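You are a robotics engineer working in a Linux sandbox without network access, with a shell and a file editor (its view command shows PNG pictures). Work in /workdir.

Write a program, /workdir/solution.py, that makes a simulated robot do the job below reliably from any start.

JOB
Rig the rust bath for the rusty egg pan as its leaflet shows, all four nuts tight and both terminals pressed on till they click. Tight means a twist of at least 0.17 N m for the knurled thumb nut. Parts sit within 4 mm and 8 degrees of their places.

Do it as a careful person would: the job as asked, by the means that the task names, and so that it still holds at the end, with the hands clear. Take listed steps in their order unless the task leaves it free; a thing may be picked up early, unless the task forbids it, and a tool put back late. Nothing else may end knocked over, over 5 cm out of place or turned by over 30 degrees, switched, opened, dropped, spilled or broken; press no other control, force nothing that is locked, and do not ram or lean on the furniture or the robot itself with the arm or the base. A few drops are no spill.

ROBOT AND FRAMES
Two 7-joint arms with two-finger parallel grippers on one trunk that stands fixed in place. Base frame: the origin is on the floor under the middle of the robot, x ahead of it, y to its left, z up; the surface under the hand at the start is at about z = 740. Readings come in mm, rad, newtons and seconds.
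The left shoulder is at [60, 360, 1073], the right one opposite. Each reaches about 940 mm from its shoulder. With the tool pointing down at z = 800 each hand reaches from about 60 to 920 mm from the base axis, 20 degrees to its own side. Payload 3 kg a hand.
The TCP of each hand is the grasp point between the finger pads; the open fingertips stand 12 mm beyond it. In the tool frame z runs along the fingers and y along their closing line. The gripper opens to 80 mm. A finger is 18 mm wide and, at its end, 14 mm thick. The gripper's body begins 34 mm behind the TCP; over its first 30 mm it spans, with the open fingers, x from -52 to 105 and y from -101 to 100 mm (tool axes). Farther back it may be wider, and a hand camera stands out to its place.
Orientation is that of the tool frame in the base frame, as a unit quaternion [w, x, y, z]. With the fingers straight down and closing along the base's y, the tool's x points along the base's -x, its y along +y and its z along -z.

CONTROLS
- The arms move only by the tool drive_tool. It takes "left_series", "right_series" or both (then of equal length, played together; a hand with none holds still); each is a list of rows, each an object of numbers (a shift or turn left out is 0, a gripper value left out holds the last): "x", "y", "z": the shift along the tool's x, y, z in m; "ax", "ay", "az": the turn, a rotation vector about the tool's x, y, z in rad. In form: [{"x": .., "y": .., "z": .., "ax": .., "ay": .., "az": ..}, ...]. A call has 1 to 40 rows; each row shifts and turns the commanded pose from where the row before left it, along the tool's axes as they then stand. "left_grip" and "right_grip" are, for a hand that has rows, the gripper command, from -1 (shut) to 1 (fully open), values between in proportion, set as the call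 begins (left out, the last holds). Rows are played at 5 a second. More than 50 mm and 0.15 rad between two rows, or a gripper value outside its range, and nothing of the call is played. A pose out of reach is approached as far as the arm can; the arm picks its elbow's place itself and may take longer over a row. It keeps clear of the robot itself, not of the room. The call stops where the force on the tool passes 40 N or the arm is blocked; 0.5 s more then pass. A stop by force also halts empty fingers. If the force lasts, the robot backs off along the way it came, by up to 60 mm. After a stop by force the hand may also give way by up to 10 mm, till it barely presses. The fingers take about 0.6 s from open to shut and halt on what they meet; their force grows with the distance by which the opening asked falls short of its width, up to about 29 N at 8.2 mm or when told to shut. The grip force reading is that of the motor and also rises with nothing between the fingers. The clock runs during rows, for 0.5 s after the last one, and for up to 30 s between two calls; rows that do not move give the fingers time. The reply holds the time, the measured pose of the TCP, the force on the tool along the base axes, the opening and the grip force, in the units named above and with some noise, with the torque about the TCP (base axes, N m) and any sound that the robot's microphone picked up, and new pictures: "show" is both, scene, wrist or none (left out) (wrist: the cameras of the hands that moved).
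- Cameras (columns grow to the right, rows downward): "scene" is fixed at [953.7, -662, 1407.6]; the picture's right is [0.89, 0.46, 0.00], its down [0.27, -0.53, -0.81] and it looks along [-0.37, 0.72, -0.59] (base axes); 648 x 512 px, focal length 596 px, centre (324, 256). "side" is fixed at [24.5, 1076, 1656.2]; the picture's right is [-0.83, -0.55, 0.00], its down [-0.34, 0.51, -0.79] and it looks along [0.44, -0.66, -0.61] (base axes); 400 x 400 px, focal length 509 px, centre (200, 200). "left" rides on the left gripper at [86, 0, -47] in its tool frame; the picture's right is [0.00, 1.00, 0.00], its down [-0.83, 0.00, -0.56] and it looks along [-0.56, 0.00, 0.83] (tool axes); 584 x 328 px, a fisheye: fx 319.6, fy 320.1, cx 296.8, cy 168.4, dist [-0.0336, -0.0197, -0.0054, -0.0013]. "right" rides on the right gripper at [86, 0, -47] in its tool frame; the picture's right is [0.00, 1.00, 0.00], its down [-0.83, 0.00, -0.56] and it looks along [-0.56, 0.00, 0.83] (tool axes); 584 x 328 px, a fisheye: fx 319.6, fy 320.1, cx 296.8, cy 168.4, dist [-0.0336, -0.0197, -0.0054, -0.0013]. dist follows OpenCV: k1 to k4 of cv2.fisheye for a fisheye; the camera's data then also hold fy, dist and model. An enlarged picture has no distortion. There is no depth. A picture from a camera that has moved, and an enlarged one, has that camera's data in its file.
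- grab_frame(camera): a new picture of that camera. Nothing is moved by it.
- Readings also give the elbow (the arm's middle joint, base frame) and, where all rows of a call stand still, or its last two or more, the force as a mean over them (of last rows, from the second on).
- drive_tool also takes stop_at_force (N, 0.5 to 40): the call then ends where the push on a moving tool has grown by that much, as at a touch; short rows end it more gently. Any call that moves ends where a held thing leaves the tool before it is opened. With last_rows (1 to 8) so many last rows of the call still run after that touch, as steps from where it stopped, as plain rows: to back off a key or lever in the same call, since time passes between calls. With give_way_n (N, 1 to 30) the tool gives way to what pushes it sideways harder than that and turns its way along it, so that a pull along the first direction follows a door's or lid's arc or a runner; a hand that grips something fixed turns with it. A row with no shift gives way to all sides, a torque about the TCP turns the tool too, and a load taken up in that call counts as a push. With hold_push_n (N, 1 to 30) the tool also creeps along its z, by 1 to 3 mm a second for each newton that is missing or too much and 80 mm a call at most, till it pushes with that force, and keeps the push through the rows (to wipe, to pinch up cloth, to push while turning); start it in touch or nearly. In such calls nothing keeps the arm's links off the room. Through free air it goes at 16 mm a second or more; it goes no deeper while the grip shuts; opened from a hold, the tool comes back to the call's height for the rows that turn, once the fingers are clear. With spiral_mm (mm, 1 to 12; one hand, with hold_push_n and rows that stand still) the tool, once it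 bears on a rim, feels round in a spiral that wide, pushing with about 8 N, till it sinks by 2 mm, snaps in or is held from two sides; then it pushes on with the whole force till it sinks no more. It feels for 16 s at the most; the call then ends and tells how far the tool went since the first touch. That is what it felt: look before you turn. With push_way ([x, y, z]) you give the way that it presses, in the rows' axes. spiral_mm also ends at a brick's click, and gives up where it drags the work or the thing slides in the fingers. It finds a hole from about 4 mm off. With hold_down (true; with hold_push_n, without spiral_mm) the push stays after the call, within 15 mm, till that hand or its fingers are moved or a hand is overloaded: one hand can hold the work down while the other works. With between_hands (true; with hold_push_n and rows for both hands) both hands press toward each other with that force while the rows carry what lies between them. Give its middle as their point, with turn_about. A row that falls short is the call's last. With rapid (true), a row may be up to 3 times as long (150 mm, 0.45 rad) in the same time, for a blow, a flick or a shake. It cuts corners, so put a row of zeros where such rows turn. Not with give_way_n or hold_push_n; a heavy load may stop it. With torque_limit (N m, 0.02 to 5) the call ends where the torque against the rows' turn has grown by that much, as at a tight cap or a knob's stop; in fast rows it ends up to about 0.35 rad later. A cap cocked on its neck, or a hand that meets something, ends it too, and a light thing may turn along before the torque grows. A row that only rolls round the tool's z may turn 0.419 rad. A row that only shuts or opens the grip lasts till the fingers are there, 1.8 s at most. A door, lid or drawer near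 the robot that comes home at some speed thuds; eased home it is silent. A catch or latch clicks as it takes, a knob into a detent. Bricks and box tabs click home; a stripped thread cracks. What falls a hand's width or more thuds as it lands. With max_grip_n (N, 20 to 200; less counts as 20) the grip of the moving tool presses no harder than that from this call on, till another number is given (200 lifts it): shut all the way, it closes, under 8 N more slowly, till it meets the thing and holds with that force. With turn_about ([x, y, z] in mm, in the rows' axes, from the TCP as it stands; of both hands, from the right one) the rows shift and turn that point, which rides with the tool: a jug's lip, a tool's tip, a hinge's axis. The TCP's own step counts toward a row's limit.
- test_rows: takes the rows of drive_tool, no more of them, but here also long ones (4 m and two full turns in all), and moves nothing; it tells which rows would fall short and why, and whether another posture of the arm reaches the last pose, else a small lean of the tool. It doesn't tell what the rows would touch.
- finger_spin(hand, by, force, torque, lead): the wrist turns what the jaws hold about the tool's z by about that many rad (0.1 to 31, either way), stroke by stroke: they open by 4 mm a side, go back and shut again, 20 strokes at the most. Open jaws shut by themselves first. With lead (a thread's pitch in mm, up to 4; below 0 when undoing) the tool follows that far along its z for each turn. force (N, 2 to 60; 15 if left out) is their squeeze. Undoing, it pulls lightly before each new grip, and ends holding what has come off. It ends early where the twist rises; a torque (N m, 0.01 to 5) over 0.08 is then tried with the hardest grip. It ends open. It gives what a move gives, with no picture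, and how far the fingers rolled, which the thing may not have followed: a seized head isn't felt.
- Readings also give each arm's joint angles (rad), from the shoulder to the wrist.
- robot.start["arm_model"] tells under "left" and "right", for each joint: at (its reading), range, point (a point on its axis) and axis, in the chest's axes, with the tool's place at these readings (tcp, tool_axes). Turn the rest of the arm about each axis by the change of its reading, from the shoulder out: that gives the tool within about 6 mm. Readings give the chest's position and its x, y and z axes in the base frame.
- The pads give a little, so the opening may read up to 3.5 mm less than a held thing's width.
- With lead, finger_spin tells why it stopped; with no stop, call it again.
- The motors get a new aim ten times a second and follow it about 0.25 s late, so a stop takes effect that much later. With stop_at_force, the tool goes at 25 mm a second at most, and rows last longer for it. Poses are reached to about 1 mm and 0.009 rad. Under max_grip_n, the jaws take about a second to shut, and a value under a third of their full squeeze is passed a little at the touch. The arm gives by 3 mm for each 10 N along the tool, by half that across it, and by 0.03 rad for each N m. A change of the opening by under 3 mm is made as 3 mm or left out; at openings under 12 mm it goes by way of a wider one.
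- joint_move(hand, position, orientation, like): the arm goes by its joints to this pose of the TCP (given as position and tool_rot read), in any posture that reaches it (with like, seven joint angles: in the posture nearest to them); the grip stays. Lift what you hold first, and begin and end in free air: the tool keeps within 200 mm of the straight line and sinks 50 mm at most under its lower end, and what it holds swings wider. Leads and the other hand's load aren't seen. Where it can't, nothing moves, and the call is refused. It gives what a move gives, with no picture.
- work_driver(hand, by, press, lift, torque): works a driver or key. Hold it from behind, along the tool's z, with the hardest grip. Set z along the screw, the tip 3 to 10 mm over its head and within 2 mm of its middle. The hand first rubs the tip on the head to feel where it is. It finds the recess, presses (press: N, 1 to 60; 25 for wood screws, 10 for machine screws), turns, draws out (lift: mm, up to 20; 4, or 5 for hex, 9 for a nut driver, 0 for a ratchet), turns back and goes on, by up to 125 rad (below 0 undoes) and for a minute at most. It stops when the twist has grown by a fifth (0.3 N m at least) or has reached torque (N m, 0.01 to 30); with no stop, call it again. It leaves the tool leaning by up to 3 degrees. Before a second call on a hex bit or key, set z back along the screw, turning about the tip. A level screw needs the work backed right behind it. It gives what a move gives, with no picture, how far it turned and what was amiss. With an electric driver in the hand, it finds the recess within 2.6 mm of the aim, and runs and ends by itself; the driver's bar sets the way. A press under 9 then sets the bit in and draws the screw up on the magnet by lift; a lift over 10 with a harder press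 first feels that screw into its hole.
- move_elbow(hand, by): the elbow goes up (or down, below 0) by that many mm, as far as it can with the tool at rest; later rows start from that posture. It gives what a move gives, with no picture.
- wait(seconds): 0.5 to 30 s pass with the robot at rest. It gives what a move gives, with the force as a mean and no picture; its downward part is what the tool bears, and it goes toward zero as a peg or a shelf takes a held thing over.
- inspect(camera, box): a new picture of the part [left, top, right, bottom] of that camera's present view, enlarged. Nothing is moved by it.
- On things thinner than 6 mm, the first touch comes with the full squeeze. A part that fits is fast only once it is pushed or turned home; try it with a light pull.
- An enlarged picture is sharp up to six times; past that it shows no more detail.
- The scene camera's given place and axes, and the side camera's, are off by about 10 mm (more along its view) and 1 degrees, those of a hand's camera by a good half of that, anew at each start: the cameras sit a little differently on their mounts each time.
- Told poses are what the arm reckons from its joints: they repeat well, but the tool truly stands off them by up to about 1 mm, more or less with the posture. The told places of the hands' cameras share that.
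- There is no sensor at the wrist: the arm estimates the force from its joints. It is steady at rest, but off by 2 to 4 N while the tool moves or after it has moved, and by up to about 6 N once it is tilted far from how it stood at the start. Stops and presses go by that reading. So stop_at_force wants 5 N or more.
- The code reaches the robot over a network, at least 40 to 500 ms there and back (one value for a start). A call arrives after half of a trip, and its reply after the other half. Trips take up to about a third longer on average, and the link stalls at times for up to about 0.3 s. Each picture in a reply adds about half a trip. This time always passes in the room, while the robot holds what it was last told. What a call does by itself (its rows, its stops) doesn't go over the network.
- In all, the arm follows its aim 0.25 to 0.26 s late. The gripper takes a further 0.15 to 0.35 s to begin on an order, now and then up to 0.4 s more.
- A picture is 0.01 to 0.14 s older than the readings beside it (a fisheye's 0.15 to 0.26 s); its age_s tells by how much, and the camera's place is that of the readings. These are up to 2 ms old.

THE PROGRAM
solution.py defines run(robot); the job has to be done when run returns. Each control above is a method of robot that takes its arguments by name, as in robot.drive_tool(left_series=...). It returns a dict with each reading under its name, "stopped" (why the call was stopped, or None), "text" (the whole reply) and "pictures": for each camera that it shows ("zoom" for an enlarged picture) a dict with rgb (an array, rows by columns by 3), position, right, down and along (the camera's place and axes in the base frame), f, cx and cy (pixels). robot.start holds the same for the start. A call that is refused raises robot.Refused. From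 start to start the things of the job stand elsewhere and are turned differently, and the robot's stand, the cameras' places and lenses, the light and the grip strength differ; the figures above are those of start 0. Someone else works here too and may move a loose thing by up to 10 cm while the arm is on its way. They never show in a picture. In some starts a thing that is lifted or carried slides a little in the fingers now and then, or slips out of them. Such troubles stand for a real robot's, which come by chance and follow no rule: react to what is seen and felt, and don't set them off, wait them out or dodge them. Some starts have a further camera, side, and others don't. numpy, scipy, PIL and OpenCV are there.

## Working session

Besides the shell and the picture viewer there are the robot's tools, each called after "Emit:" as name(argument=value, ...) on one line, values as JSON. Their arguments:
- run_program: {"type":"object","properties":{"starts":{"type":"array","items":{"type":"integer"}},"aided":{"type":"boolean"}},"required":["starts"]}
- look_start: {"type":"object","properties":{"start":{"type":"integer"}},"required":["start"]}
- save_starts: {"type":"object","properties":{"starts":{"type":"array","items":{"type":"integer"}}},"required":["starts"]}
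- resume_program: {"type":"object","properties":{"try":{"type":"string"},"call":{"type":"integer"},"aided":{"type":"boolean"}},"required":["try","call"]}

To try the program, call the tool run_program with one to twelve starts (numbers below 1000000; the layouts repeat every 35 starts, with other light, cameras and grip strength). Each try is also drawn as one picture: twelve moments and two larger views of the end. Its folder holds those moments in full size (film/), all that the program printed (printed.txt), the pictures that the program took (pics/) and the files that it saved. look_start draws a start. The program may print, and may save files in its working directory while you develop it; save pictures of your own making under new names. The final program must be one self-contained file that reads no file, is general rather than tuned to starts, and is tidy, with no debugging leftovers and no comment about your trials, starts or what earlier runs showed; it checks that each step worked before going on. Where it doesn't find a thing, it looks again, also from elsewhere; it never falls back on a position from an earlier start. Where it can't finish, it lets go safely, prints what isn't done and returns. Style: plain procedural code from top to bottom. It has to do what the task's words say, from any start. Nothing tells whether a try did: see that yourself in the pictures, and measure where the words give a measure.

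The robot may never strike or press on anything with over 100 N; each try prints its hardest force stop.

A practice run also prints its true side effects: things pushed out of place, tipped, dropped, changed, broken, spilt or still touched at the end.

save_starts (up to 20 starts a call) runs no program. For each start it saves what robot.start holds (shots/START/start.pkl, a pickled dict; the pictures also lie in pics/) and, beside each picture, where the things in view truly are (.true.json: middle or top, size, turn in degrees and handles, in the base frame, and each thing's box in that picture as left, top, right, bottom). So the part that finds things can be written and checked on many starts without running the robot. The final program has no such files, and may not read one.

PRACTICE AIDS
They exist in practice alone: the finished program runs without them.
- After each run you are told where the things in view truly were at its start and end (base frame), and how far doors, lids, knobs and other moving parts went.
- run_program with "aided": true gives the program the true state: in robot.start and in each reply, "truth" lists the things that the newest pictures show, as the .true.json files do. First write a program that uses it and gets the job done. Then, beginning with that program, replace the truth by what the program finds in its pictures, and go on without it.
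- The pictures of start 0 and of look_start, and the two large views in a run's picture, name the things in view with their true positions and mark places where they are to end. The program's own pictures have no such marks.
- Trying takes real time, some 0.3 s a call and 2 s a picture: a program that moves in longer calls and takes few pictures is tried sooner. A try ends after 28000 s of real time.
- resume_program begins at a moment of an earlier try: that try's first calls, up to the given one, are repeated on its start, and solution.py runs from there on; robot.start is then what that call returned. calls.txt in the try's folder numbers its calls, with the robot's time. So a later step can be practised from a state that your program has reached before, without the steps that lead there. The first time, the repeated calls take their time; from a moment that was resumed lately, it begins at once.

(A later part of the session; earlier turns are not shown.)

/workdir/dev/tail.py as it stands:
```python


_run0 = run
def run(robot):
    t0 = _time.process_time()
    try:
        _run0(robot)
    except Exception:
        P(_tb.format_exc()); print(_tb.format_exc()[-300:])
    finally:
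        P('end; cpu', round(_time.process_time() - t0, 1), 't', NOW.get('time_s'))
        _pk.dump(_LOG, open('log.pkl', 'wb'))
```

```bash
cd /workdir && cat src/60_handling.py
```

```text
# ---------------------------------------------------------------- taking parts and setting them down

def lower(hand, *goals, force):
    """Goes down through the goals till something is felt, in short rows at the end."""
    if move(hand, *goals[:-1], shift(z=6) @ goals[-1], step=5, stop_at_force=force):
        move(hand, goals[-1], step=2, stop_at_force=force)


def grasp(name, hold, size, opening):
    part = PARTS[name]
    hand = part['taker']
    travel(hand, part['pose'] @ hold, opening, above=35)
    pivot = frame(apply(part['pose'], heart_of(name))) if part['small'] else part['pose']
    pose, quality = fit_part(name, [look(hand)], part['pose'], (1.5, 1.5, 0.2, *np.divide(part['sway'], 3), 0.015), pivot=pivot)
    if 0 < quality < 0.25:
        raise Trouble(f'the {name} is no longer where it was')
    goal = pose @ hold
    must_move(hand, shift(z=25) @ goal, goal, step=8, stop_at_force=10)
    set_opening(hand, 0)
    if abs(width(hand) - size) > 2.5:
        set_opening(hand, opening)
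        raise Trouble(f'the {name} is not between the fingers')
    miss = (inv(tool(hand)) @ goal)[:3, 3] * [1, 0, 1]
    part.update(hand=hand, size=size, grip=frame(miss) @ inv(hold), pose=pose)


def fit_held(name, views, now, wary):
    """Measures how the part sits in the tool at `now`; if wary, also where it has slid or swung between the pads."""
    part = PARTS[name]
    spread = (1.5, 0.3, 1, 0.004, 0.03, 0.004) if part['small'] else (3, 0.4, 3, 0.004, 0.05, 0.004)
    pose, quality = fit_part(name, views, now @ part['grip'], spread, pivot=now)
    down = unit(-now[2, :3] * [1, 0, 1])
    slips = [frame(length * down) for length in (4, 8, 13, 19, 26)]
    slips += [shift(4 * x, 0, 4 * z) for x, z in ((1, 0), (-1, 0), (0, 1), (0, -1))] + [spin('y', angle) for angle in (-12, -6, 6, 12)]
    if wary and quality < 0.75:
        best = max((fit_part(name, views, now @ slip @ part['grip'], spread, pivot=now) for slip in slips), key=lambda fit: fit[1])
        if best[1] > max(quality + 0.1, 0.45):
            pose, quality = best
    if quality > 0.25:
        part['grip'] = inv(now) @ pose


def regauge(name):
    """Measures the grip with the hand's own camera."""
    hand = PARTS[name]['hand']
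    fit_held(name, [look(hand)], tool(hand), True)


def lift(name):
    """Lifts the part. Where it slides far in the fingers, it is set back."""
    part = PARTS[name]
    hand, pose, taken = part['hand'], part['pose'], part['grip']
    start = aimed(hand)
    must_move(hand, frame(45 * (pose[:3, 2] if tilt_of(pose) < 10 else np.array([0, 0, 1]))) @ start, step=15)
    regauge(name)
    if abs(width(hand) - part['size']) > 2.5 or norm((part['grip'] - taken)[:3, 3]) > 12:
        lower(hand, shift(z=-3) @ start, force=7)
        let_go(name)
        raise Trouble(f'the {name} slid in the fingers')
    if not part['small']:
        # One camera sees too little of a large part to measure a small slide.
        part['grip'] = taken


def drag(name):
    """Draws a part that the fingers can't get round into the open, with the shut fingertips on its top."""
    hand = PARTS[name]['taker']
    start, way = plan_drag(name)
    travel(hand, start, opening=0, above=15)
    if move(hand, shift(z=-6) @ start, step=3, stop_at_force=5):
        raise Trouble(f'the {name} is no longer where it was')
    pressed = shift(z=-2) @ tool(hand)
    move(hand, pressed, frame(way) @ pressed, step=4)
    must_move(hand, shift(z=40) @ aimed(hand), step=15)
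    PARTS[name]['pose'] = frame(way) @ PARTS[name]['pose']


def let_go(name):
    part = PARTS[name]
    hand, pose = part['hand'], pose_of(name)
    clear = shift(z=60) @ aimed(hand)
    set_opening(hand, max(part['size'], width(hand)) + part['slack'])
    part.update(hand=None, pose=pose)
    # After a press the commanded pose lies deep, and the first move falls short.
    if not move(hand, clear, step=15):
        must_move(hand, clear, step=15)


def put_down(name, target):
    """Sets the held part down at the pose, feeling about where it should sink into something and does not."""
    part = PARTS[name]
    hand = part['hand']
    points = apply(target, skin(part['shape']['solids'], 4))
    above = 8 - min(0, over(points, height_map()).min())
    travel(hand, target @ inv(part['grip']), above=above)
    regauge(name)
    goal = target @ inv(part['grip'])
    across = np.append(unit(goal[:2, 1]), 0)
    for along, aside in ((0, 0), (3, 0), (-3, 0), (0, 3), (0, -3), (6, 0), (-6, 0), (3, 3), (-3, 3), (3, -3), (-3, -3)):
        off = frame(along * np.cross(across, (0, 0, 1)) + aside * across)
        must_move(hand, shift(z=above) @ off @ goal, step=10)
        lower(hand, shift(z=-1.5) @ off @ goal, force=7)
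        if goal[2, 3] + 4 < tool(hand)[2, 3] < goal[2, 3] + above - 20:
            lower(hand, off @ goal, force=16)
        if tool(hand)[2, 3] < goal[2, 3] + max(9, above / 4):
            return let_go(name)
        must_move(hand, at_height(aimed(hand), goal[2, 3] + above), step=10)
    raise Trouble(f'the {name} does not go down where it is to stand')


def lay_aside(name):
    """Sets the held part down on a free spot, as it is held."""
    hand = PARTS[name]['hand']
    points = apply(pose_of(name), skin(PARTS[name]['shape']['solids'], 4))
    foot = np.append(points[:, :2].mean(0), points[:, 2].min())
    others = [apply(PARTS[other]['pose'], heart_of(other)) for other in loose_parts() if PARTS[other]['pose'] is not None]
    spot = max((spot for spot in ROOMY_SPOTS if spot[2] == 0), key=lambda spot: min([norm(other - spot) for other in others] + [60]))
    goal = frame(spot - foot) @ tool(hand)
    travel(hand, goal, above=40)
    lower(hand, shift(z=-6) @ goal, force=7)
    let_go(name)


# ---------------------------------------------------------------- seating parts on the tank

def registered(view):
    """The view with the arm's error taken out, by where it shows the tank."""
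    tank, _ = fit_part('tank', [view], PARTS['tank']['pose'], (0.8, 0.8, 0.8, 0, 0, 0.003), (2.5, 1.5, 1, 1), on_tank(shift(z=RIM)))
    error = on_tank(inv(tank))
    return dict(view, pose=error @ view['pose'], error=error)


def watch_tank(hand):
    """Puts the idle hand where its camera sees the work on the tank."""
    for yaw in (65, 80, 95):
        goal = on_tank(viewpoint((0, 0, 185), 400, -SIDE[hand] * yaw, 25))
        if norm(aimed(hand)[:3, 3] - goal[:3, 3]) < 5:
            return
        if reachable(hand, goal):
            return travel(hand, goal, opening=80)
    raise Trouble(f'the {hand} hand cannot get a view of the tank')


def work_views(name, hand):
    """The working hand's picture and, for a large part, the idle hand's."""
    views = [look(hand)] + ([] if PARTS[name]['small'] else [look_at(OTHER[hand], name, pose_of(name))])
    return [registered(view) for view in views]


def gauge(name, wary):
    """Measures the grip over the tank. Gives the views and the arm's error against the tank."""
    hand = PARTS[name]['hand']
    views = work_views(name, hand)
    fit_held(name, views, views[0]['error'] @ tool(hand), wary)
    return views, views[0]['error']


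def refit(name, views):
    """Measures anew where a seated part stands in its play. Gives how it is off its seat."""
    part = PARTS[name]
    pose, quality = fit_part(name, views, part['pose'], (0.5, 0.5, 0.2, 0.006, 0.006, 0.01), (3, 2, 1, 1))
    if quality > 0.3:
        part['pose'] = pose
    return part['pose'] @ inv(on_tank(part['seat']))


def way_in(name, seat, views):
    """The poses that the part has to pass, from just over its seat down."""
    part = PARTS[name]
    if part['base']:
        seat = frame(apply(refit(part['base'], views), seat[:3, 3]) - seat[:3, 3]) @ seat
    hover = shift(z=part['entry']) @ seat
    if name != 'bridge':
        return [hover, seat]
    handle = apply(PARTS['tank']['pose'], (0, 0, 188))
    hover = shift(*(apply(refit('pan', views), handle) - handle)[:2]) @ hover
    return [hover, shift(z=-25) @ hover, shift(z=25) @ seat, seat]


def line_up(name, seat):
    """Brings the held part over its seat. Gives the tool's goals from there down."""
    part = PARTS[name]
    hand = part['hand']
    for k in range(4):
        views, error = gauge(name, k == 0)
        poses = [inv(error) @ pose for pose in way_in(name, seat, views)]
        off = apart(part['shape'], pose_of(name), at_height(poses[0], pose_of(name)[2, 3]))
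        must_move(hand, poses[0] @ inv(part['grip']), step=10)
        if off < 4:
            break
    steady = aimed(hand)
    steady[:3, 3] = -tool(hand)[:3, :3] @ part['grip'][:3, 3]
    return [frame(pose[:3, 3]) @ steady for pose in poses]


def lower_onto(name, target):
    """Lowers the held part into its seat, but for the way that it is screwed or pressed. Gives the seat as it now stands."""
    part = PARTS[name]
    hand, proud, seat = part['hand'], part['proud'], inv(PARTS['tank']['pose']) @ target
    for forces in ((8, 14), (14, 18, 18)):
        travel(hand, on_tank(seat) @ inv(part['grip']), above=part['entry'] + 16)
        if not part['small']:
            watch_tank(OTHER[hand])
        for force in forces:
            goals = line_up(name, on_tank(seat))
            lower(hand, *goals[:-1], shift(z=proud - 2.5) @ goals[-1], force=force)
            _, error = gauge(name, False)
            if is_home(name, error @ pose_of(name), on_tank(seat), proud):
                return on_tank(seat)
            must_move(hand, at_height(aimed(hand), goals[0][2, 3]), step=10)
        follow_tank(hand)
    raise Trouble(f'the {name} does not go down onto its seat')


def screw_down(name):
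    hand = PARTS[name]['hand']
    for _ in range(6):
        reply = call('finger_spin', hand=hand, by=31, force=15, torque=0.27, lead=1.0)
        AIM[hand] = told_pose(hand)
        if 'rose to the torque' in reply['text'] or 'shut on nothing' in reply['text']:
            break
    return 'rose to the torque' in reply['text']


def press_on(name):
    hand = PARTS[name]['hand']
    for force in (27, 30):
        call('drive_tool', **{hand + '_series': [{'z': 0.0}] * 15}, hold_push_n=force)
        AIM[hand] = told_pose(hand)
        if any('snap' in sound or 'click' in sound for sound in SOUNDS):
            return True
    return False


def is_home(name, pose, seat, proud):
    """Whether the part stands in its seat, but for `proud` mm."""
    askew = tilt_of(pose) if PARTS[name]['turns'] > 4 else math.degrees(norm(turn_of(inv(seat) @ pose)))
    off = apply(pose, heart_of(name)) - apply(seat, heart_of(name))
    return norm(off[:2]) + askew / 2 < 4.5 and -2.5 < off[2] < proud + 2


def fasten(name, seat):
    """Makes the part fast on its seat, lets go of it and looks whether it sits there."""
    part = PARTS[name]
    hand = part['hand']
    fast = screw_down(name) if 'nut' in name else press_on(name) if 'cap' in name else True
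    let_go(name)
    part['pose'] = seat
    pose, quality = fit_part(name, work_views(name, hand), seat, (1.5, 1.5, 1, 0.02, 0.02, 0.02))
    if not (fast and quality > 0.25 and is_home(name, pose, seat, 0)):
        raise Trouble(f'the {name} does not sit fast on its seat')
    part.update(pose=pose, done=True)
```

```bash
cd /workdir && cat src/45_finding.py src/15_kit.py
```

```text
# ---------------------------------------------------------------- finding parts in pictures

def ramp(values, low, high):
    return np.clip((values - low) / (high - low), 0, 1)


def colour_of(view, colour):
    """How much each pixel has that colour, judged against the colour of the board."""
    red, green, blue = np.moveaxis(2 * np.log(view['smooth']) - view['tint'], 2, 0)
    glare = ramp(view['smooth'][..., :2].min(2), 0.88, 0.93) * ramp(green - red, 0.12, 0.18)
    grey = ramp(blue - red, 0.2, 0.4)
    if colour == 'brass':
        return np.maximum(ramp(green - blue, 0.2, 0.5) * ramp(red - green, 0.5, 0.3), glare)
    if colour == 'red':
        return ramp(red - green, 0.3, 0.55) * ramp(2 * green - red - blue, -0.35, -0.6)
    if colour == 'rust':
        return ramp(red - green, 0.2, 0.35)
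    if colour == 'brown':
        return ramp(red - green, 0.08, 0.16) * ramp(blue - green, -0.18, -0.11)
    if colour == 'yellow':
        return ramp(green - blue, 0.25, 0.5) * ramp(green, -2.4, -1.9)
    if colour == 'dark':
        return ramp(green, -0.9, -1.3)
    return grey * (ramp(green, -0.25, -0.5) if colour == 'black' else ramp(green, -2, -0.5))


def loose_parts():
    return [name for name, part in PARTS.items() if part['small'] and not part['done'] and not part['hand']]


def open_ground(view, name):
    """Which pixels show the table or the board, but for this part and the small ones."""
    size = view['rgb'].shape[0]
    pixels = np.stack(np.meshgrid(*[np.arange(1.5, size, 4)] * 2), -1)
    points = on_level(view, pixels, -2).reshape(-1, 3)
    free = ~hidden(points, view['pose'][:3, 3], among(view, name, *loose_parts())['blockers'], 2) & (points[:, 0] > TABLE_EDGE)
    return cv2.resize(free.reshape(pixels.shape[:2]).astype(np.float32), (size, size))


def heart_of(name):
    """The middle of the part's thickest piece, in its own frame."""
    return max(PARTS[name]['shape']['solids'], key=lambda solid: solid[1].prod())[0][:3, 3]


def fit_part(name, views, guess, spread, reaches=(4, 3, 2, 1, 1), pivot=None):
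    return fit_pose([among(view, name) for view in views], PARTS[name]['shape'], guess, spread, reaches, pivot)


def cue_for(view, name):
    """Where the view may show the part: by its colour, and in doubt before other things."""
    cue = colour_of(view, PARTS[name]['colour'])
    if PARTS[name]['colour'] == 'black':
        cue = np.maximum(cue, 0.75 * colour_of(view, 'dark'))
    return np.minimum(cue, 0.6 + 0.4 * open_ground(view, name))


def overlap(name, views, cues, pose):
    """How well the part's silhouette and its colour cover each other in the views."""
    outlines = [skin([solid], solid[1].max() / 4) for solid in moved(PARTS[name]['shape'], pose)['solids']]
    shares = []
    for view, cue in zip(views, cues):
        mask = np.zeros(cue.shape, np.uint8)
        for points in outlines:
            cv2.fillConvexPoly(mask, cv2.convexHull(np.rint(project(view, points)).astype(np.int32)), 1)
        halo = int(12 * view['f'] / norm(pose[:3, 3] - view['pose'][:3, 3]))
        near = cv2.dilate(mask, np.ones((halo, halo), np.uint8)) - mask
        shares.append(cue[mask > 0].sum() / (mask.sum() + cue[near > 0].sum() + 1))
    return np.mean(shares)


def resting_poses(name, place, ground):
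    """The part on each of its sides and turned every way, with its heart over the place."""
    sides = [spin('x', angle) for angle in np.linspace(0, 180, 9)] + [spin('y', 90)] * (PARTS[name]['turns'] < 4)
    groups, level_there = [], round(place[2] - over(place, ground))
    for side, level in itertools.product(sides, {0, level_there, level_there if PARTS[name]['small'] else PARTS[name]['stand'][2, 3]}):
        side = side @ frame(-heart_of(name))
        lift = level - apply(side, skin(PARTS[name]['shape']['solids'], 4))[:, 2].min()
        groups += np.split(np.array([shift(*place[:2], lift) @ spin('z', yaw) @ side for yaw in range(0, 360, 3)]), 6)
    return np.array(groups)


def likely_poses(name, views, cues, place):
    """Distinct poses about the place in which the part rests on something and lies within its colour, the likeliest first."""
    random = np.random.default_rng(0)
    solids = [(at, np.maximum(half - 0.7, 0.3), is_round) for at, half, is_round in PARTS[name]['shape']['solids']]
    points = random.permutation(skin(solids, 4))[:130]
    ground = height_map(name, *loose_parts())

    def best_of(groups):
        placed = placed_at(groups.reshape(-1, 4, 4), points)
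        gap = over(placed, ground)
        filled = np.mean([sample(cue, project(view, placed)).mean(1) for view, cue in zip(views, cues)], axis=0)
        scores = filled - 0.02 * np.clip(gap.min(1) - 2, 0, 10) - 0.5 * ramp(-gap, 0, 4).mean(1)
        return groups[np.arange(len(groups)), scores.reshape(len(groups), -1).argmax(1)]

    poses = best_of(resting_poses(name, place, ground))
    for size in np.geomspace(6, 0.5, 10):
        steps = np.array([frame(step[:3], (0, 0, 0.05 * step[3])) for step in random.normal(size=(20, 4)) * np.linspace(0, size, 20)[:, None]])
        pivots = np.array([frame(apply(pose, heart_of(name))) for pose in poses])
        poses = best_of(pivots[:, None] @ steps @ (inv(pivots) @ poses)[:, None])
    distinct = []
    for pose in sorted(poses, key=lambda pose: -overlap(name, views, cues, pose) - 0.05 * lies_flat(pose)):
        if all(pose[:3, 2] @ other[:3, 2] < 0.95 for other in distinct):
            distinct.append(pose)
    return distinct


def lies_flat(pose):
    return not 0.07 < abs(pose[2, 2]) < 0.99


def dot_agreement(name, views, pose):
    """A cap has a brass dot on its top and none below: above zero where the views bear this pose out."""
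    total, spots = 0.0, np.array(list(itertools.product(np.linspace(-2.5, 2.5, 15), repeat=2)))
    for view, (z, sign) in itertools.product(views if 'cap' in name else [], ((22.5, 1), (0, -1))):
        middle, eye = apply(pose, [[0, 0, z]]), view['pose'][:3, 3]
        if sign * unit(eye - middle[0]) @ pose[:3, 2] > 0.15 and not hidden(middle, eye, among(view, name)['blockers'])[0]:
            yellow = sample(colour_of(view, 'yellow'), project(view, middle + spots @ view['pose'][:3, :2].T)[None])[0]
            total += sign * (np.sort(yellow)[-8:].mean() - 0.5)
    return total


def refined(name, views, pose):
    """The part's pose by its edges, and the quality of the fit. A small part that seems to lie nearly flat does so."""
    pivot = frame(apply(pose, heart_of(name)))
    pose, quality = fit_part(name, views, pose, (2, 2, 1.5, 0.08, 0.08, 0.08), (4, 3, 2, 1.5, 1, 1), pivot)
    if not (lies_flat(pose) and PARTS[name]['small']):
        return pose, quality
    axis, pivot = pose[:3, 2], frame(apply(pose, heart_of(name)))
    flat = unit(axis * ([0, 0, 1] if abs(axis[2]) > 0.5 else [1, 1, 0]))
    return fit_part(name, views, pivot @ frame(turn=swing(axis, flat)) @ inv(pivot) @ pose, (1, 1, 1, 0, 0, 0.04), (1.5, 1), pivot)


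def unrest(name, pose):
    """By how many mm, beyond doubt, the part would hover or be sunk into what it lies on."""
    points = apply(pose, skin([solid for solid in PARTS[name]['shape']['solids'] if solid[1].min() > 1.9 or not PARTS[name]['small']], 3))
    gaps = over(points, height_map(name, *loose_parts()))
    return max(0, gaps.min() - 2, -np.median(gaps[points[:, 2] < points[:, 2].min() + 1]) - 2)


def upended(name, pose, axis='y'):
    return pose @ frame(heart_of(name)) @ spin(axis, 180) @ frame(-heart_of(name))


def slid_along(name, views, cues, pose):
    """A long part's pose, shifted lengthwise to where it covers its colour best, each way up and round."""
    length = np.eye(3)[np.ptp(PARTS[name]['shape']['edges'][:, 0], axis=0).argmax()]
    pose = max((pose @ frame(way * length) for way in range(-120, 121, 5)), key=lambda pose: overlap(name, views, cues, pose))
    return [pose] + [upended(name, pose, axis) for axis in 'xyz']


def search_pose(name, views, place):
    """The part's likeliest pose about the place, how well it covers its colour and how well its edges fit."""
    cues = [cue_for(view, name) for view in views]
    seeds = likely_poses(name, views, cues, place)
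    flat, tilted = ([seed for seed in seeds if lies_flat(seed) == kind] for kind in (True, False))

    def judged(seed):
        pose, quality = refined(name, views, seed)
        cover = overlap(name, views, cues, pose)
        right_way_up = dot_agreement(name, views, pose) if PARTS[name]['small'] else 0.3 * pose[2, 2]
        return cover + 1.5 * quality + 0.3 * right_way_up - 0.15 * min(unrest(name, pose), 3), pose, cover, quality

    def drawn_in(seed, sway):
        return fit_part(name, views, seed, (5, 5, 10 * sway, sway, sway, 0.2), (9, 7, 5, 4, 3, 2), frame(apply(seed, heart_of(name))))[0]

    def ranked(fits):
        return sorted(fits, key=lambda fit: -fit[0])

    fits = ranked(map(judged, flat[:7] + tilted[:5]))
    if fits[0][3] < 0.7 and fits[0][2] > 0.25:
        fits = ranked(fits + [judged(drawn_in(seed, 0)) for seed in flat[:7]] + [judged(drawn_in(seed, 0.25)) for seed in flat[:3] + tilted[:16]])
    if not PARTS[name]['small']:
        fits = ranked(fits + [judged(drawn_in(seed, 0.05)) for fit in fits[:3] for seed in slid_along(name, views, cues, fit[1])])
    best = ranked(fits + [judged(upended(name, fit[1])) for fit in fits[:2] if 'cap' in name or 'nut' in name])[0]
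    return ranked([best] + [judged(frame(nudge) @ best[1]) for nudge in 2.5 * turned(np.eye(4), 5)[:, :3, 0]])[0][1:]


def blobs(view, name):
    """The places on the open ground that have the part's colour."""
    scale = view['f'] / view['pose'][2, 3]
    cue = cv2.GaussianBlur(colour_of(view, PARTS[name]['colour']) * open_ground(view, name), (0, 0), 5 * scale)
    found = []
    while cue.max() > 0.35 and len(found) < 8:
        pixel = cv2.minMaxLoc(cue)[3]
        cv2.circle(cue, pixel, int(22 * scale), 0, -1)
        found.append(on_level(view, pixel, 8))
    return found
# ---------------------------------------------------------------- the kit and the hand

RIM = 120.0
CORNERS = [(58, 90), (-58, 90), (58, -90), (-58, -90)]
SIGNS = (1, -1)

TANK_BODY = block(around(158.2), around(232.1), (6, RIM))
TANK_RIM = mere_edges(TANK_BODY, lambda x, y, z: (z > RIM - 1) & (abs(x) > 23))
TANK = joined(
    TANK_RIM,
    mere_edges(opening((148.5, 222), RIM), lambda x, y, z: (abs(y) < 75)),
    *[opening((23.7, 23.7), RIM, x, y) for x, y in CORNERS],
    *[opening((15, 15), RIM - 2.6, x, y) for x, y in CORNERS],
    *[mere_edges(opening((40, 15.4), RIM, 0, s * 116), lambda x, y, z: abs(y) > 123) for s in SIGNS],
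    *[mere_bulk(block((s * 74.3, s * 79), around(232), (0, RIM))) for s in SIGNS],
    *[mere_bulk(block(around(158), (s * 111, s * 116), (0, RIM))) for s in SIGNS])
TANK_FOOT = block(around(166), around(242), (0, 6))
TANK_FITTINGS = joined(TANK_FOOT, *[block((s * 11, s * 14.5), around(104), (0, 60)) for s in SIGNS],
                       *[block(around(23.7, x), around(23.7, y), (90, RIM - 3.5)) for x, y in CORNERS])

TOLD_CAMERA = shift(85.7, 0, -47.1) @ spin('y', -34.21) @ spin('z', 90)
PAD = joined(*[{'solids': [], 'edges': straight_edge(np.array(a), np.array(b), first, second)} for a, b, first, second in (
    ((8.7, 9.4, -4.5), (8.7, 9.4, 9.5), (1, 0, 0), (0, 1, 0)),
    ((8.7, 8.5, 9.9), (8.7, 1, 9.9), (1, 0, 0), (0, 0, 1)),
    ((-8, 8.75, -5), (8, 8.75, -5), (0, 0, -1), (0, 1, 1)),
    ((-8.7, 2.5, -5.35), (-8.7, 8, -5.35), (0, 0, -1), (-1, 0, 0)))])
FINGER = joined(block(around(17.4), (0, 13.5), (-5, 12)), block(around(19), (3, 19), (-14, -5)), block(around(21), (3, 26), (-36, -14)))
PALM = joined(block(around(39), around(202), (-62, -34)), block(around(49), around(202), (-135, -62)),
              block(around(62), around(80), (-110, -78)), block((-52, -25), around(38), (-82, -45)),
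              moved(block(around(25), around(44), around(25)), shift(86.3, 0, -65.5) @ spin('y', -34)),
              moved(block(around(60), around(16), around(9)), shift(53, 0, -82) @ spin('y', -21)),
              block(around(70), (-90, 0), (-152, -105)), rod(90, (-165, -105)), rod(120, (-300, -165)))
FOREARM = joined(moved(rod(104, around(250)), spin('x', 90)), block(around(100), around(220), (-260, 0)))


def both_fingers(shape, width):
    one = moved(shape, shift(y=width / 2))
    return joined(one, moved(one, np.diag([1.0, -1, 1, 1])))


PAN = joined(moved(joined(rod(99, around(19)), opening(93, -9.5, facing=-1)), shift(z=49.3) @ spin('y', 90)),
             mere_edges(moved(rod(16.6, around(8)), shift(z=163.2) @ spin('y', 90)), lambda x, y, z: z > 163),
             mere_edges(block(around(8), around(16.6), (98, 163)), lambda x, y, z: abs(z - 130.5) < 32),
             mere_bulk(block(around(8), around(16.6), (97, 168))))
SCREEN = block(around(3), around(220), (0, 124))
ANODE = joined(block(around(14), around(14), (0, 132)), rod(6, (132, 146.5)))
BRIDGE = joined(block(around(32), around(250), (0, 12)), opening(18, 12, y=-59.5),
                *[opening(size, z, y=y, facing=facing) for z, facing in ((12, 1), (0, -1))
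                  for size, y in (((14, 24), 0), (7, -59.5), (8.3, 116), (8.3, -116))])
SHORT_LINK, LONG_LINK = (joined(block(around(16), around(2 * half + 18), (0, 3)),
                                *[opening(9, z, y=s * half, facing=facing) for z, facing in ((3, 1), (0, -1)) for s in SIGNS])
                         for half in (58, 90))
TERMINAL_LINK = joined(LONG_LINK, rod(14, (3, 5.5)), rod(8, (5.5, 17.5)))
THERMOMETER = joined(rod(24, (68, 81)), rod(3.6, (5, 68)), mere_bulk(rod(1.5, (0, 5))))
NUT = joined(rod(26, (4, 15)), rod(15, (0, 4)), opening(7.7, 15), opening(7.7, 0, facing=-1))
RED_CAP = joined(rod(19, (0, 20.4)), mere_bulk(rod(15, (20, 21.8))), opening(16, 21.8), opening(4, 21.8), opening(9.5, 0, facing=-1))
BLACK_CAP = joined(block(around(16.4), around(26.2), (0, 22.6)), opening(4, 23), opening((11.5, 20.7), 0, facing=-1),
                   mere_edges(block(around(16.4), around(26.2), (0, 14.3)), lambda x, y, z: z > 14.2))
POST = joined(rod(20, (-72, 0)), opening(7.5, 0))
```

```bash
cd /workdir && cat tmp/v.sh; cat runs/029_start124/printed.txt | tail -20; grep -n "short link 1" runs/029_start124/log.txt | head -20
```

```text
#!/bin/bash
# v.sh RUN from [to] [extra grep -v]
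awk -F'[][]' -v a=$2 -v b=${3:-99999} '$2>=a && $2<=b || $2==""' /workdir/runs/$1*/log.txt | grep -v -E -e refined -e '===' -e "${4:-zzz}" | sed -E 's/ +/ /g; s/-0\. /0 /g; s/\. / /g; s/\.\]/]/g; s/\[ /[/g; s/ \]/]/g; s/drive_tool //' | cut -c1-${W:-130}
Trying again: the right arm does not get to where it is wanted.
Trying again: the right arm does not get to where it is wanted.
Trying again: the right arm does not get to where it is wanted.
Trying again: the right arm does not get to where it is wanted.
Stopping: the short link 1 could not be fitted.
Not done: short link 1, short link 2, long link, terminal link, nut 1, nut 2, nut 3, nut 4, black cap, red cap
111:[307] --- advance short link 1 t 441.2
112:[320] check_rack short link 1 True right [-80.3 274.6  13.9] [  -0.    -0.  -179.9]
114:[324] --- advance short link 1 t 456.2
116:[332] check_rack short link 1 True right [-80.2 276.1  14.1] [   0.     0.  -179.9]
118:[335] --- advance short link 1 t 468.1
120:[340] check_rack short link 1 True right [-80.3 275.4  13.9] [   0.    -0.  -179.9]
122:[343] --- advance short link 1 t 474.3
124:[348] check_rack short link 1 True right [-79.2 276.1  14. ] [   0.    0. -180.]
```

```bash
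cd /workdir && cat dev/hooks.py dev/drop.py; cat build.py
```

```text
# ================= DEV HOOKS =================
import pickle as _pk, base64 as _b64, traceback as _tb, time as _time
np.set_printoptions(suppress=True, linewidth=200, precision=2)
_LOG = []; _N = [0]; _K = [0]
_STD = ('time_s', 'left_', 'right_', 'chest ')
_F = open('log.txt', 'w')
def P(*a):
    print(f'[{_N[0]}]', *a, file=_F, flush=True)
def SAY(*a):
    P(*a); print(f'[{_N[0]}]', *a)
def ps(T):
    return f'{np.round(T[:3,3],1)} {np.round(np.degrees(turn_of(T)),1)}'
_call0 = call
def call(control, **a):
    _N[0] += 1
    r = _call0(control, **a)
    rec = {k: v for k, v in r.items() if k not in ('pictures', 'text', 'truth')}
    rec['text'] = r.get('text')
    rec['pictures'] = {c: {k: v for k, v in p.items() if k != 'rgb'} for c, p in (r.get('pictures') or {}).items()}
    _LOG.append((_N[0], control, {k: v for k, v in a.items() if not k.endswith('series')}, rec))
    extra = [l for l in (r.get('text') or '').split('\n') if l and not l.startswith(_STD) and 'joints allow' not in l and not l.startswith(('stops so far','hardest press')) and control!='move_elbow']
    if control not in ('inspect', 'test_rows', 'grab_frame') and extra and DEV.get('verbose', 1):
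        P('  >', control, ' | '.join(extra).replace("the force on the tool changed by as much as was asked; the commanded pose now lies on the row's line, as far along as the tool got", 'touch')[:400])
    return r
def overlay(views, shape, pose, guess=None, tag=''):
    ims = []
    for view in views:
        img = view['rgb'][:, :, ::-1].copy()
        for T, col in ((guess, (255, 0, 255)), (pose, (0, 255, 0))):
            if T is None: continue
            e = visible_edges(view, shape, T)
            for u, v in project(view, apply(T, e[:, 0])):
                cv2.circle(img, (int(round(u * 8)), int(round(v * 8))), 7, col, -1, cv2.LINE_AA, 3)
        img = img[::-1, ::-1].copy()
        cv2.putText(img, f'{_N[0]} {tag}', (5, 20), 0, 0.6, (0, 255, 255), 2)
        ims.append(img)
    _K[0] += 1
    for i, img in enumerate(ims):
        cv2.imwrite(f'ov_{_N[0]:04d}_{_K[0]:03d}_{i}.jpg', img, [1, 88])
def checkpoint(name):
    state = dict(AIM=AIM, BASE=BASE, MOUNT=MOUNT, TINT=TINT, NOW={k: v for k, v in NOW.items() if k not in ('truth', 'arm_model')},
                 PARTS={n: {k: v for k, v in p.items() if k not in ('shape', 'kind')} for n, p in PARTS.items()}, N=_N[0],
                 lens={h: {k: v for k, v in l.items() if k not in ('rgb', 'smooth')} for h, l in LINK['lens'].items()})
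    _pk.dump(state, open(f'state_{name}.pkl', 'wb'))
    P('=== checkpoint', name, 't', NOW.get('time_s'))
def restore(robot):
    state = _pk.loads(_b64.b64decode(DEV['state']))
    AIM.update(state['AIM']); BASE.update(state['BASE']); MOUNT.update(state['MOUNT']); NOW.update(state['NOW'])
    if 'lay_out_kit' in globals(): lay_out_kit()
    for n, p in state['PARTS'].items():
        if n in PARTS:
            PARTS[n].update({k: p[k] for k in ('pose', 'hand', 'grip', 'size', 'done', 'taker') if k in p})
            if 'seated' in p: PARTS[n]['done'] = p['seated']
    for n in loose_parts(): PARTS[n]['stand'] = PARTS['post']['pose'] @ inv(POST_TOP) @ PARTS[n]['stand']
    TINT.update(state.get('TINT') or DEV['tint'])
    _N[0] = state['N']; LINK.update(robot=robot, lens=state['lens'])
    NOW.update({k: v for k, v in robot.start.items() if k != 'pictures'})
def truth_of(name):
    """nearest true thing of that kind: centre in the tank frame by the true origin"""
    return None
if 'fit_part' in globals():
    _fp0 = fit_part
    def fit_part(name, views, guess, spread, *a, **k):
        import sys as _s
        T, q = _fp0(name, views, guess, spread, *a, **k)
        who = _s._getframe(1).f_code.co_name
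        piv = k.get('pivot'); piv = guess if piv is None else piv
        if who in ('<genexpr>', 'drawn_in'): return T, q
        if who == 'fit_held': who = _s._getframe(3).f_code.co_name
        if who == 'refined' and _s._getframe(2).f_code.co_name != 'examine' or name == 'tank': return T, q
        if not DEV.get('quiet'):
            P(f'{who}: {name} q={q:.2f} {ps(T)} d={ps(inv(piv) @ T @ inv(guess) @ piv)}', *[ps(v['error']) for v in views if 'error' in v])
        if q < DEV.get('ovq', 0): overlay([among(v, name) for v in views], PARTS[name]['shape'], T, guess, f'{name} {q:.2f}')
        return T, q

_sp0 = search_pose
def search_pose(name, views, place):
    T, c, q = _sp0(name, views, place)
    P(f'search: {name} cover={c:.2f} q={q:.2f} heart={np.round(apply(T, heart_of(name)), 1)} axis={np.round(T[:3, 2], 2)} from={np.round(place)}')
    if DEV.get('ovs', 1): overlay([among(v, name) for v in views], PARTS[name]['shape'], T, None, f'{name} c{c:.2f} q{q:.2f}')
    _pk.dump(dict(name=name, place=place, result=T, poses={n: (p['pose'], p['done']) for n, p in PARTS.items()},
                  views=[dict({k: x for k, x in v.items() if k != 'smooth'}, rgb=cv2.imencode('.png', v['rgb'])[1]) for v in views]), open(f'search_{_N[0]:04d}.pkl', 'wb'))
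    return T, c, q
_si0 = sightings
def sightings(name, views):
    r = _si0(name, views)
    P('sightings', name, *[np.round(apply(T, heart_of(name))) for T in r])
    return r
_plan0=plan
def fit_held(name,views,now,wary,_f=fit_held):
    g=PARTS[name]['grip']; _f(name,views,now,wary); d=PARTS[name]['grip']@inv(g)
    if norm(d[:3,3])>2.5 or norm(turn_of(d))>.05: P('SLID',name,ps(d)); overlay([among(v, name) for v in views], PARTS[name]['shape'], now@PARTS[name]['grip'], now@g, f'{name} slid')
def plan(name,gap):
    t=_time.process_time(); w=_plan0(name,gap); part=PARTS[name]
    if not w: P('NO PLAN',name,gap)
    if w: P('PLAN',name,part['taker'],'size',w[1],'seat' if w[4] else np.round(w[3][:3,3]),'pick',ps(part['pose']@w[0]),'lean',round(180-tilt_of(part['pose']@w[0])),round(180-tilt_of(w[3]@w[0])),f'{_time.process_time()-t:.1f}s')
    return w
_pd0=plan_drag
def plan_drag(name):
    s,w=_pd0(name); P('DRAG',name,ps(s),'lean',round(180-tilt_of(s)),w); return s,w
_lg0=let_go
def let_go(name):
    h=PARTS[name]['hand']; P('let go',name,ps(pose_of(name)),'lean',round(180-tilt_of(tool(h))),'w',width(h),'F',NOW[h+'_ft_force']); _lg0(name)
_adv0=advance
def advance(name):
    P('--- advance',name,'t',NOW['time_s'])
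    try: _adv0(name)
    except Trouble as e: P('TROUBLE',e); raise
_ft0=follow_tank
def follow_tank(hand):
    _ft0(hand); P('follow_tank',ps(PARTS['tank']['pose']))
_in0=install
def install(name):
    _in0(name); checkpoint(name.replace(' ',''))
_cr0=check_rack
def check_rack(name):
    r=_cr0(name); P('check_rack',name,r,PARTS[name]['taker'],ps(PARTS[name]['pose']) if PARTS[name]['pose'] is not None else None); return r
# practice only: lets parts fall to exercise the recoveries
_lift0=lift; _dropped=set(); _rng=[]
_ODDS={'pan':.1,'screen':.05,'anode':.1,'bridge':.4,'thermometer':.25,'short link':.22,'long link':.22,'terminal link':.3,'nut':.22,'black cap':.25,'red cap':.25}
def lift(name):
    _lift0(name)
    if not _rng: _rng.append(np.random.default_rng(int(abs(BASE['left'][0,3]*1e4))))
    r=_rng[0]; part=PARTS[name]; hand=part['hand']
    if name in _dropped or BASE['right'][0,3]<400 or BASE['right'][1,3]>190: return
    _dropped.add(name)
    if r.random()<_ODDS[name.rstrip(' 1234')]:
        up=r.uniform(5,70); move(hand,shift(r.normal()*3,r.normal()*3,up)@aimed(hand)@frame(turn=r.normal(size=3)*.05),step=30)
        set_opening(hand,width(hand)+4); part['hand']=None; move(hand,shift(z=30)@aimed(hand)); set_opening(hand,0)
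        P('DROPPED',name,round(45+up)); raise Trouble(f'the {name} was dropped for practice')
#!/usr/bin/env python3
"""build.py final | build.py dev [exp.py] [resume RUN STAGE] [k=v]"""
import sys, glob, base64, pickle
src = '\n\n'.join(open(f).read() for f in sorted(glob.glob('/workdir/src/*.py')))
a = sys.argv[1:]
if a[0] == 'dev':
    DEV = {}
    if 'resume' in a:
        i = a.index('resume'); run = sorted(glob.glob(f'/workdir/runs/{a[i+1]}*'))[-1]
        raw = open(glob.glob(f'{run}/**/state_{a[i+2]}.pkl', recursive=True)[0], 'rb').read()
        DEV.update(state=base64.b64encode(raw).decode(), stage=a[i+2])
        if 'TINT' not in pickle.loads(raw):
            g = {}; exec(open('/workdir/tmp/lib.py').read(), g); r = a[i+1]
            g['state'](r, 'tank'); g['lay_out_kit'](); S = g['shots'](r); ns = sorted(S)
            DEV['tint'] = {h: [float(t) for t in g['board_tint'](h, [g['getview'](S, n) for n in k])] for h, k in (('left', ns[:4]), ('right', ns[4:8]))}
        print('try', run.split('/')[-1], 'call', pickle.loads(raw)['N'])
    DEV.update({s.split('=')[0]: eval(s.split('=')[1]) for s in a if '=' in s})
    src += open('/workdir/dev/hooks.py').read() + f'\nDEV = {DEV!r}\n'
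    for s in a:
        if s.endswith('.py'): src += '\n' + open('/workdir/dev/' + s).read()
    src += open('/workdir/dev/tail.py').read()
compile(src, 'solution.py', 'exec')
open('/workdir/solution.py', 'w').write(src)
```

```bash
cd /workdir && W=220 tmp/v.sh 029_start124 305 360; cat tmp/tx.py; python3 tmp/tx.py 029_start124 318 336; cat tmp/pl3.py
```

```text
[307] fasten: thermometer q=0.78 [0.2 -59.4 64] [-0.3 0.5 80] d=[0.1 -0.2 0] [0.1 0.5 0] [0.1 -0.1 0.2] [0 0 0]
[307] --- advance short link 1 t 441.2
[320] check_rack short link 1 True right [-80.3 274.6 13.9] [0 0 -179.9]
[322] TROUBLE the right arm does not get to where it is wanted
[324] --- advance short link 1 t 456.2
[331] > right hand out of reach, approached as far as the arm can: row 4 (row 4: the arm would meet the other arm; short by 1.0 mm and 0.052 rad)
[332] check_rack short link 1 True right [-80.2 276.1 14.1] [0 0 -179.9]
[333] TROUBLE the right arm does not get to where it is wanted
[335] --- advance short link 1 t 468.1
[339] > right hand out of reach, approached as far as the arm can: row 4 (row 4: the arm would meet the other arm; short by 1.0 mm and 0.087 rad)
[340] check_rack short link 1 True right [-80.3 275.4 13.9] [0 0 -179.9]
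[341] TROUBLE the right arm does not get to where it is wanted
[343] --- advance short link 1 t 474.3
[347] > right hand out of reach, approached as far as the arm can: row 4 (row 4: the arm would meet the other arm; short by 1.0 mm and 0.052 rad)
[348] check_rack short link 1 True right [-79.2 276.1 14] [0 0 -180]
[349] TROUBLE the right arm does not get to where it is wanted
[353] end; cpu 69.1 t 490.3
# tx.py RUN a b : positions and odd texts of calls
import pickle,sys,glob
d=sorted(glob.glob('/workdir/runs/'+sys.argv[1]+'*'))[-1]
for n,c,a,r in pickle.load(open(d+'/log.pkl','rb')):
    if int(sys.argv[2])<=n<=int(sys.argv[3]) and c!='inspect':
        t=[l for l in (r.get('text') or '').split('\n') if not l.startswith(('time_s','left_','right_','chest','stops so')) and 'joints allow' not in l]
        h=sys.argv[4] if len(sys.argv)>4 else None
        print(n,c[:6],{k:round(v,2) if isinstance(v,float) else v for k,v in a.items()},*([r.get(h+k) for k in ('_position','_ft_force','_gripper_width')] if h else [r.get('left_position'),r.get('right_position')]),' | '.join(t).replace("the force on the tool changed by as much as was asked; the commanded pose now lies on the row's line, as far along as the tool got",'touch')[:230])
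318 test_r {} None None every row is in reach
319 drive_ {'right_grip': 1.0} [400.2, 630.0, 1100.2] [261.4, 330.1, 916.1] 
321 move_e {'hand': 'right', 'by': 300} [400.1, 630.2, 1100.2] [261.2, 330.2, 915.8] right hand out of reach, approached as far as the arm can: row 1
322 drive_ {'right_grip': -0.1} [400.3, 629.9, 1100.2] [280.3, 305.0, 876.2] 
323 drive_ {'right_grip': 0.05} [400.2, 630.0, 1100.2] [280.3, 305.1, 876.2] 
324 drive_ {} [400.2, 630.0, 1100.2] [279.8, 304.7, 915.8] 
325 test_r {} None None left hand would fall short: row 4, 5 (row 4: the arm would meet the other arm; short by 8.0 mm and 0.017 rad; no clear posture reaches the last pose from here)
326 test_r {} None None left hand would fall short: row 5 (row 5: the arm would meet the other arm; short by 28.0 mm and 0.122 rad; no clear posture reaches the last pose from here)
327 test_r {} None None every row is in reach
328 drive_ {'left_grip': 1.0} [380.7, 300.9, 1133.7] [279.8, 304.6, 915.7] 
329 move_e {'hand': 'left', 'by': 300} [380.6, 300.9, 1133.5] [279.7, 304.6, 915.7] left hand out of reach, approached as far as the arm can: row 1
330 test_r {} None None every row is in reach
331 drive_ {'right_grip': 1.0} [380.6, 301.3, 1133.5] [275.5, 311.3, 916.0] right hand out of reach, approached as far as the arm can: row 4 (row 4: the arm would meet the other arm; short by 1.0 mm and 0.052 rad)
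333 drive_ {'right_grip': -0.1} [380.6, 301.2, 1133.5] [280.5, 306.9, 875.2] 
334 drive_ {'right_grip': 0.05} [380.6, 301.2, 1133.5] [280.4, 306.9, 875.2] 
335 drive_ {} [380.6, 301.2, 1133.5] [280.4, 306.3, 915.4] 
336 test_r {} None None left hand would fall short: row 1, 2, 3 (row 1: the arm would meet the other arm; short by 47.0 mm and 0.175 rad; no clear posture reaches the last pose from here)
# planner harness from a search file: world(run, call)
exec(open('/workdir/tmp/lib.py').read())
def world(run,n):
    state(run,'bridge'); d,vs=load_search(rundir(run)+f'/search_{int(n):04d}.pkl'); PARTS[d['name']]['pose']=d['result']; PARTS[d['name']]['taker']='left' if apply(BASE['right'], d['place'])[1] > 150 else 'right'
    return d['name']
import types
LINK['robot']=types.SimpleNamespace(start=pickle.load(open('/workdir/shots/0/start.pkl','rb')),Refused=KeyError)
def reachable(hand,*goals): return True
def park(h): pass
def topview(name,tools=(),size=0,r=150,sc=1.7,txt=''):
    c=apply(PARTS[name]['pose'],heart_of(name))[:2]; H=height_map(); o=np.rint(c-MAP_CORNER).astype(int)
    h=H[o[1]-r:o[1]+r,o[0]-r:o[0]+r]; img=cv2.applyColorMap(np.clip((h+14)*1.7,0,255).astype(np.uint8),cv2.COLORMAP_TURBO)
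    img=cv2.resize(img,None,fx=sc,fy=sc,interpolation=cv2.INTER_NEAREST)
    for T in tools:
        for s in moved(joined(both_fingers(FINGER,size),PALM),T)['solids'][:12]:
            p=skin([s],5)[:,:2]; cv2.polylines(img,[cv2.convexHull(np.rint((p-MAP_CORNER-o+r)*sc).astype(np.int32))],True,(255,255,255),1)
    img=img[::-1].copy(); cv2.putText(img,txt,(5,20),0,0.5,(255,255,255),2); return img
```

```bash
cd /workdir && python3 tmp/tx.py 029_start124 306 320; cat dev/e9.py; W=220 tmp/v.sh 028_start19 0 400 | tail -40; cat tmp/jx.py; python3 tmp/jx.py 029_start124 318 324 right
```

```text
306 drive_ {} [399.9, 629.8, 1100.3] [360.8, -2.5, 958.7] 
308 test_r {} None None every row is in reach
309 drive_ {'right_grip': 1.0} [399.9, 629.1, 1100.4] [256.1, -167.7, 1134.9] 
310 test_r {} None None left hand would fall short: row 5, 6, 7, 8, 9, 10, 11, 12 (row 5: joint 2, 4 at its end (1 is at the shoulder); short by 55.0 mm and 0.244 rad; another posture of the arm reaches the last pose)
311 test_r {} None None right hand would fall short: row 8, 9, 10, 11, 12, 13, 14, 15, 16 (row 8: the arm would meet the other arm; short by 62.0 mm and 0.314 rad; another posture of the arm reaches the last pose)
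312 test_r {} None None left hand would fall short: row 5, 6, 7, 8, 9, 10, 11, 12 (row 5: joint 2, 4 at its end (1 is at the shoulder); short by 55.0 mm and 0.244 rad; another posture of the arm reaches the last pose)
313 test_r {} None None left hand would fall short: row 5, 6, 7 (row 5: joint 2, 4 at its end (1 is at the shoulder); short by 55.0 mm and 0.244 rad; another posture of the arm reaches the last pose)
314 test_r {} None None left hand would fall short: row 4, 5, 6, 7, 8, 9, 10, 11, 12 (row 4: joint 2, 4 at its end (1 is at the shoulder); short by 46.0 mm and 0.192 rad; another posture of the arm reaches the last pose)
315 test_r {} None None left hand would fall short: row 4, 5, 6, 7, 8, 9, 10, 11, 12, 13, 14, 15, 16, 17, 18, 19, 20 (row 4: joint 2, 4 at its end (1 is at the shoulder); short by 46.0 mm and 0.192 rad; another posture of the arm reaches the last pose)
316 test_r {} None None right hand would fall short: row 8, 9, 10, 11, 12, 13, 14, 15, 16 (row 8: the arm would meet the other arm; short by 62.0 mm and 0.314 rad; another posture of the arm reaches the last pose)
317 test_r {} None None right hand would fall short: row 8, 9, 10, 11, 12, 13, 14, 15 (row 8: the arm would meet the other arm; short by 62.0 mm and 0.314 rad; another posture of the arm reaches the last pose)
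318 test_r {} None None every row is in reach
319 drive_ {'right_grip': 1.0} [400.2, 630.0, 1100.2] [261.4, 330.1, 916.1] 
def run(robot):
    lay_out_kit(); find_tank(robot)
    for name,part in PARTS.items():
        if not part['small'] and not part['done']:
            n=_N[0]
            try:
                choose_hand(name); P(name,part['taker'],ps(part['stand']),ps(part['seat']),_N[0]-n)
            except Trouble as e: P('FAIL',e)
[21] pan right [140 -225 3] [0 0 0] [0 0 17] [0 0 0] 3
[24] screen 1 left [148 0 0] [0 0 0] [-33 0 14] [0 0 0] 3
[25] screen 2 left [203 0 0] [0 0 0] [33 0 14] [0 0 0] 1
[26] anode 1 right [35 -185 0] [0 0 0] [58 90 14] [0 0 0] 1
[27] anode 2 right [35 -240 0] [0 0 0] [-58 90 14] [0 0 0] 1
[28] anode 3 right [35 -295 0] [0 0 0] [58 -90 14] [0 0 0] 1
[29] anode 4 right [35 -350 0] [0 0 0] [-58 -90 14] [0 0 0] 1
[30] bridge left [127 275 14] [0 0 0] [0 0 120] [0 0 0] 1
[38] short link 1 right [-80 275 14] [0 0 180] [0 90 146] [0 0 90] 8
[39] short link 2 left [-32 275 14] [0 0 0] [0 -90 146] [0 0 90] 1
[40] long link left [16 275 14] [0 0 0] [58 0 149] [0 0 0] 1
[41] terminal link left [64 275 14] [0 0 0] [-58 0 149] [0 0 0] 1
[41] end; cpu 9.3 t 50.5
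# jx.py RUN a b [hand]: joints & elbow
import pickle,sys,glob,numpy as np
np.set_printoptions(suppress=True,linewidth=200,precision=2)
d=sorted(glob.glob('/workdir/runs/'+sys.argv[1]+'*'))[-1]; h=sys.argv[4] if len(sys.argv)>4 else 'right'
for n,c,a,r in pickle.load(open(d+'/log.pkl','rb')):
    if int(sys.argv[2])<=n<=int(sys.argv[3]) and h+'_position' in r and c not in('inspect','test_rows'):
        print(n,c[:6],np.round(r[h+'_position']),np.array(r[h+'_joint angles']),np.round(r[h+'_elbow']))
319 drive_ [261. 330. 916.] [ 0.97  0.76  0.38  1.4  -0.11  1.08  1.31] [ 189. -117. 1249.]
321 move_e [261. 330. 916.] [1.19 0.73 0.08 1.4  0.13 1.08 1.19] [ 154. -106. 1255.]
322 drive_ [280. 305. 876.] [ 0.93  0.64  0.33  1.8  -0.2   0.49 -0.23] [ 188. -143. 1281.]
323 drive_ [280. 305. 876.] [ 0.93  0.64  0.33  1.8  -0.2   0.49 -0.23] [ 188. -143. 1281.]
324 drive_ [280. 305. 916.] [ 0.91  0.56  0.36  1.81 -0.17  0.56 -0.24] [ 181. -157. 1299.]
```

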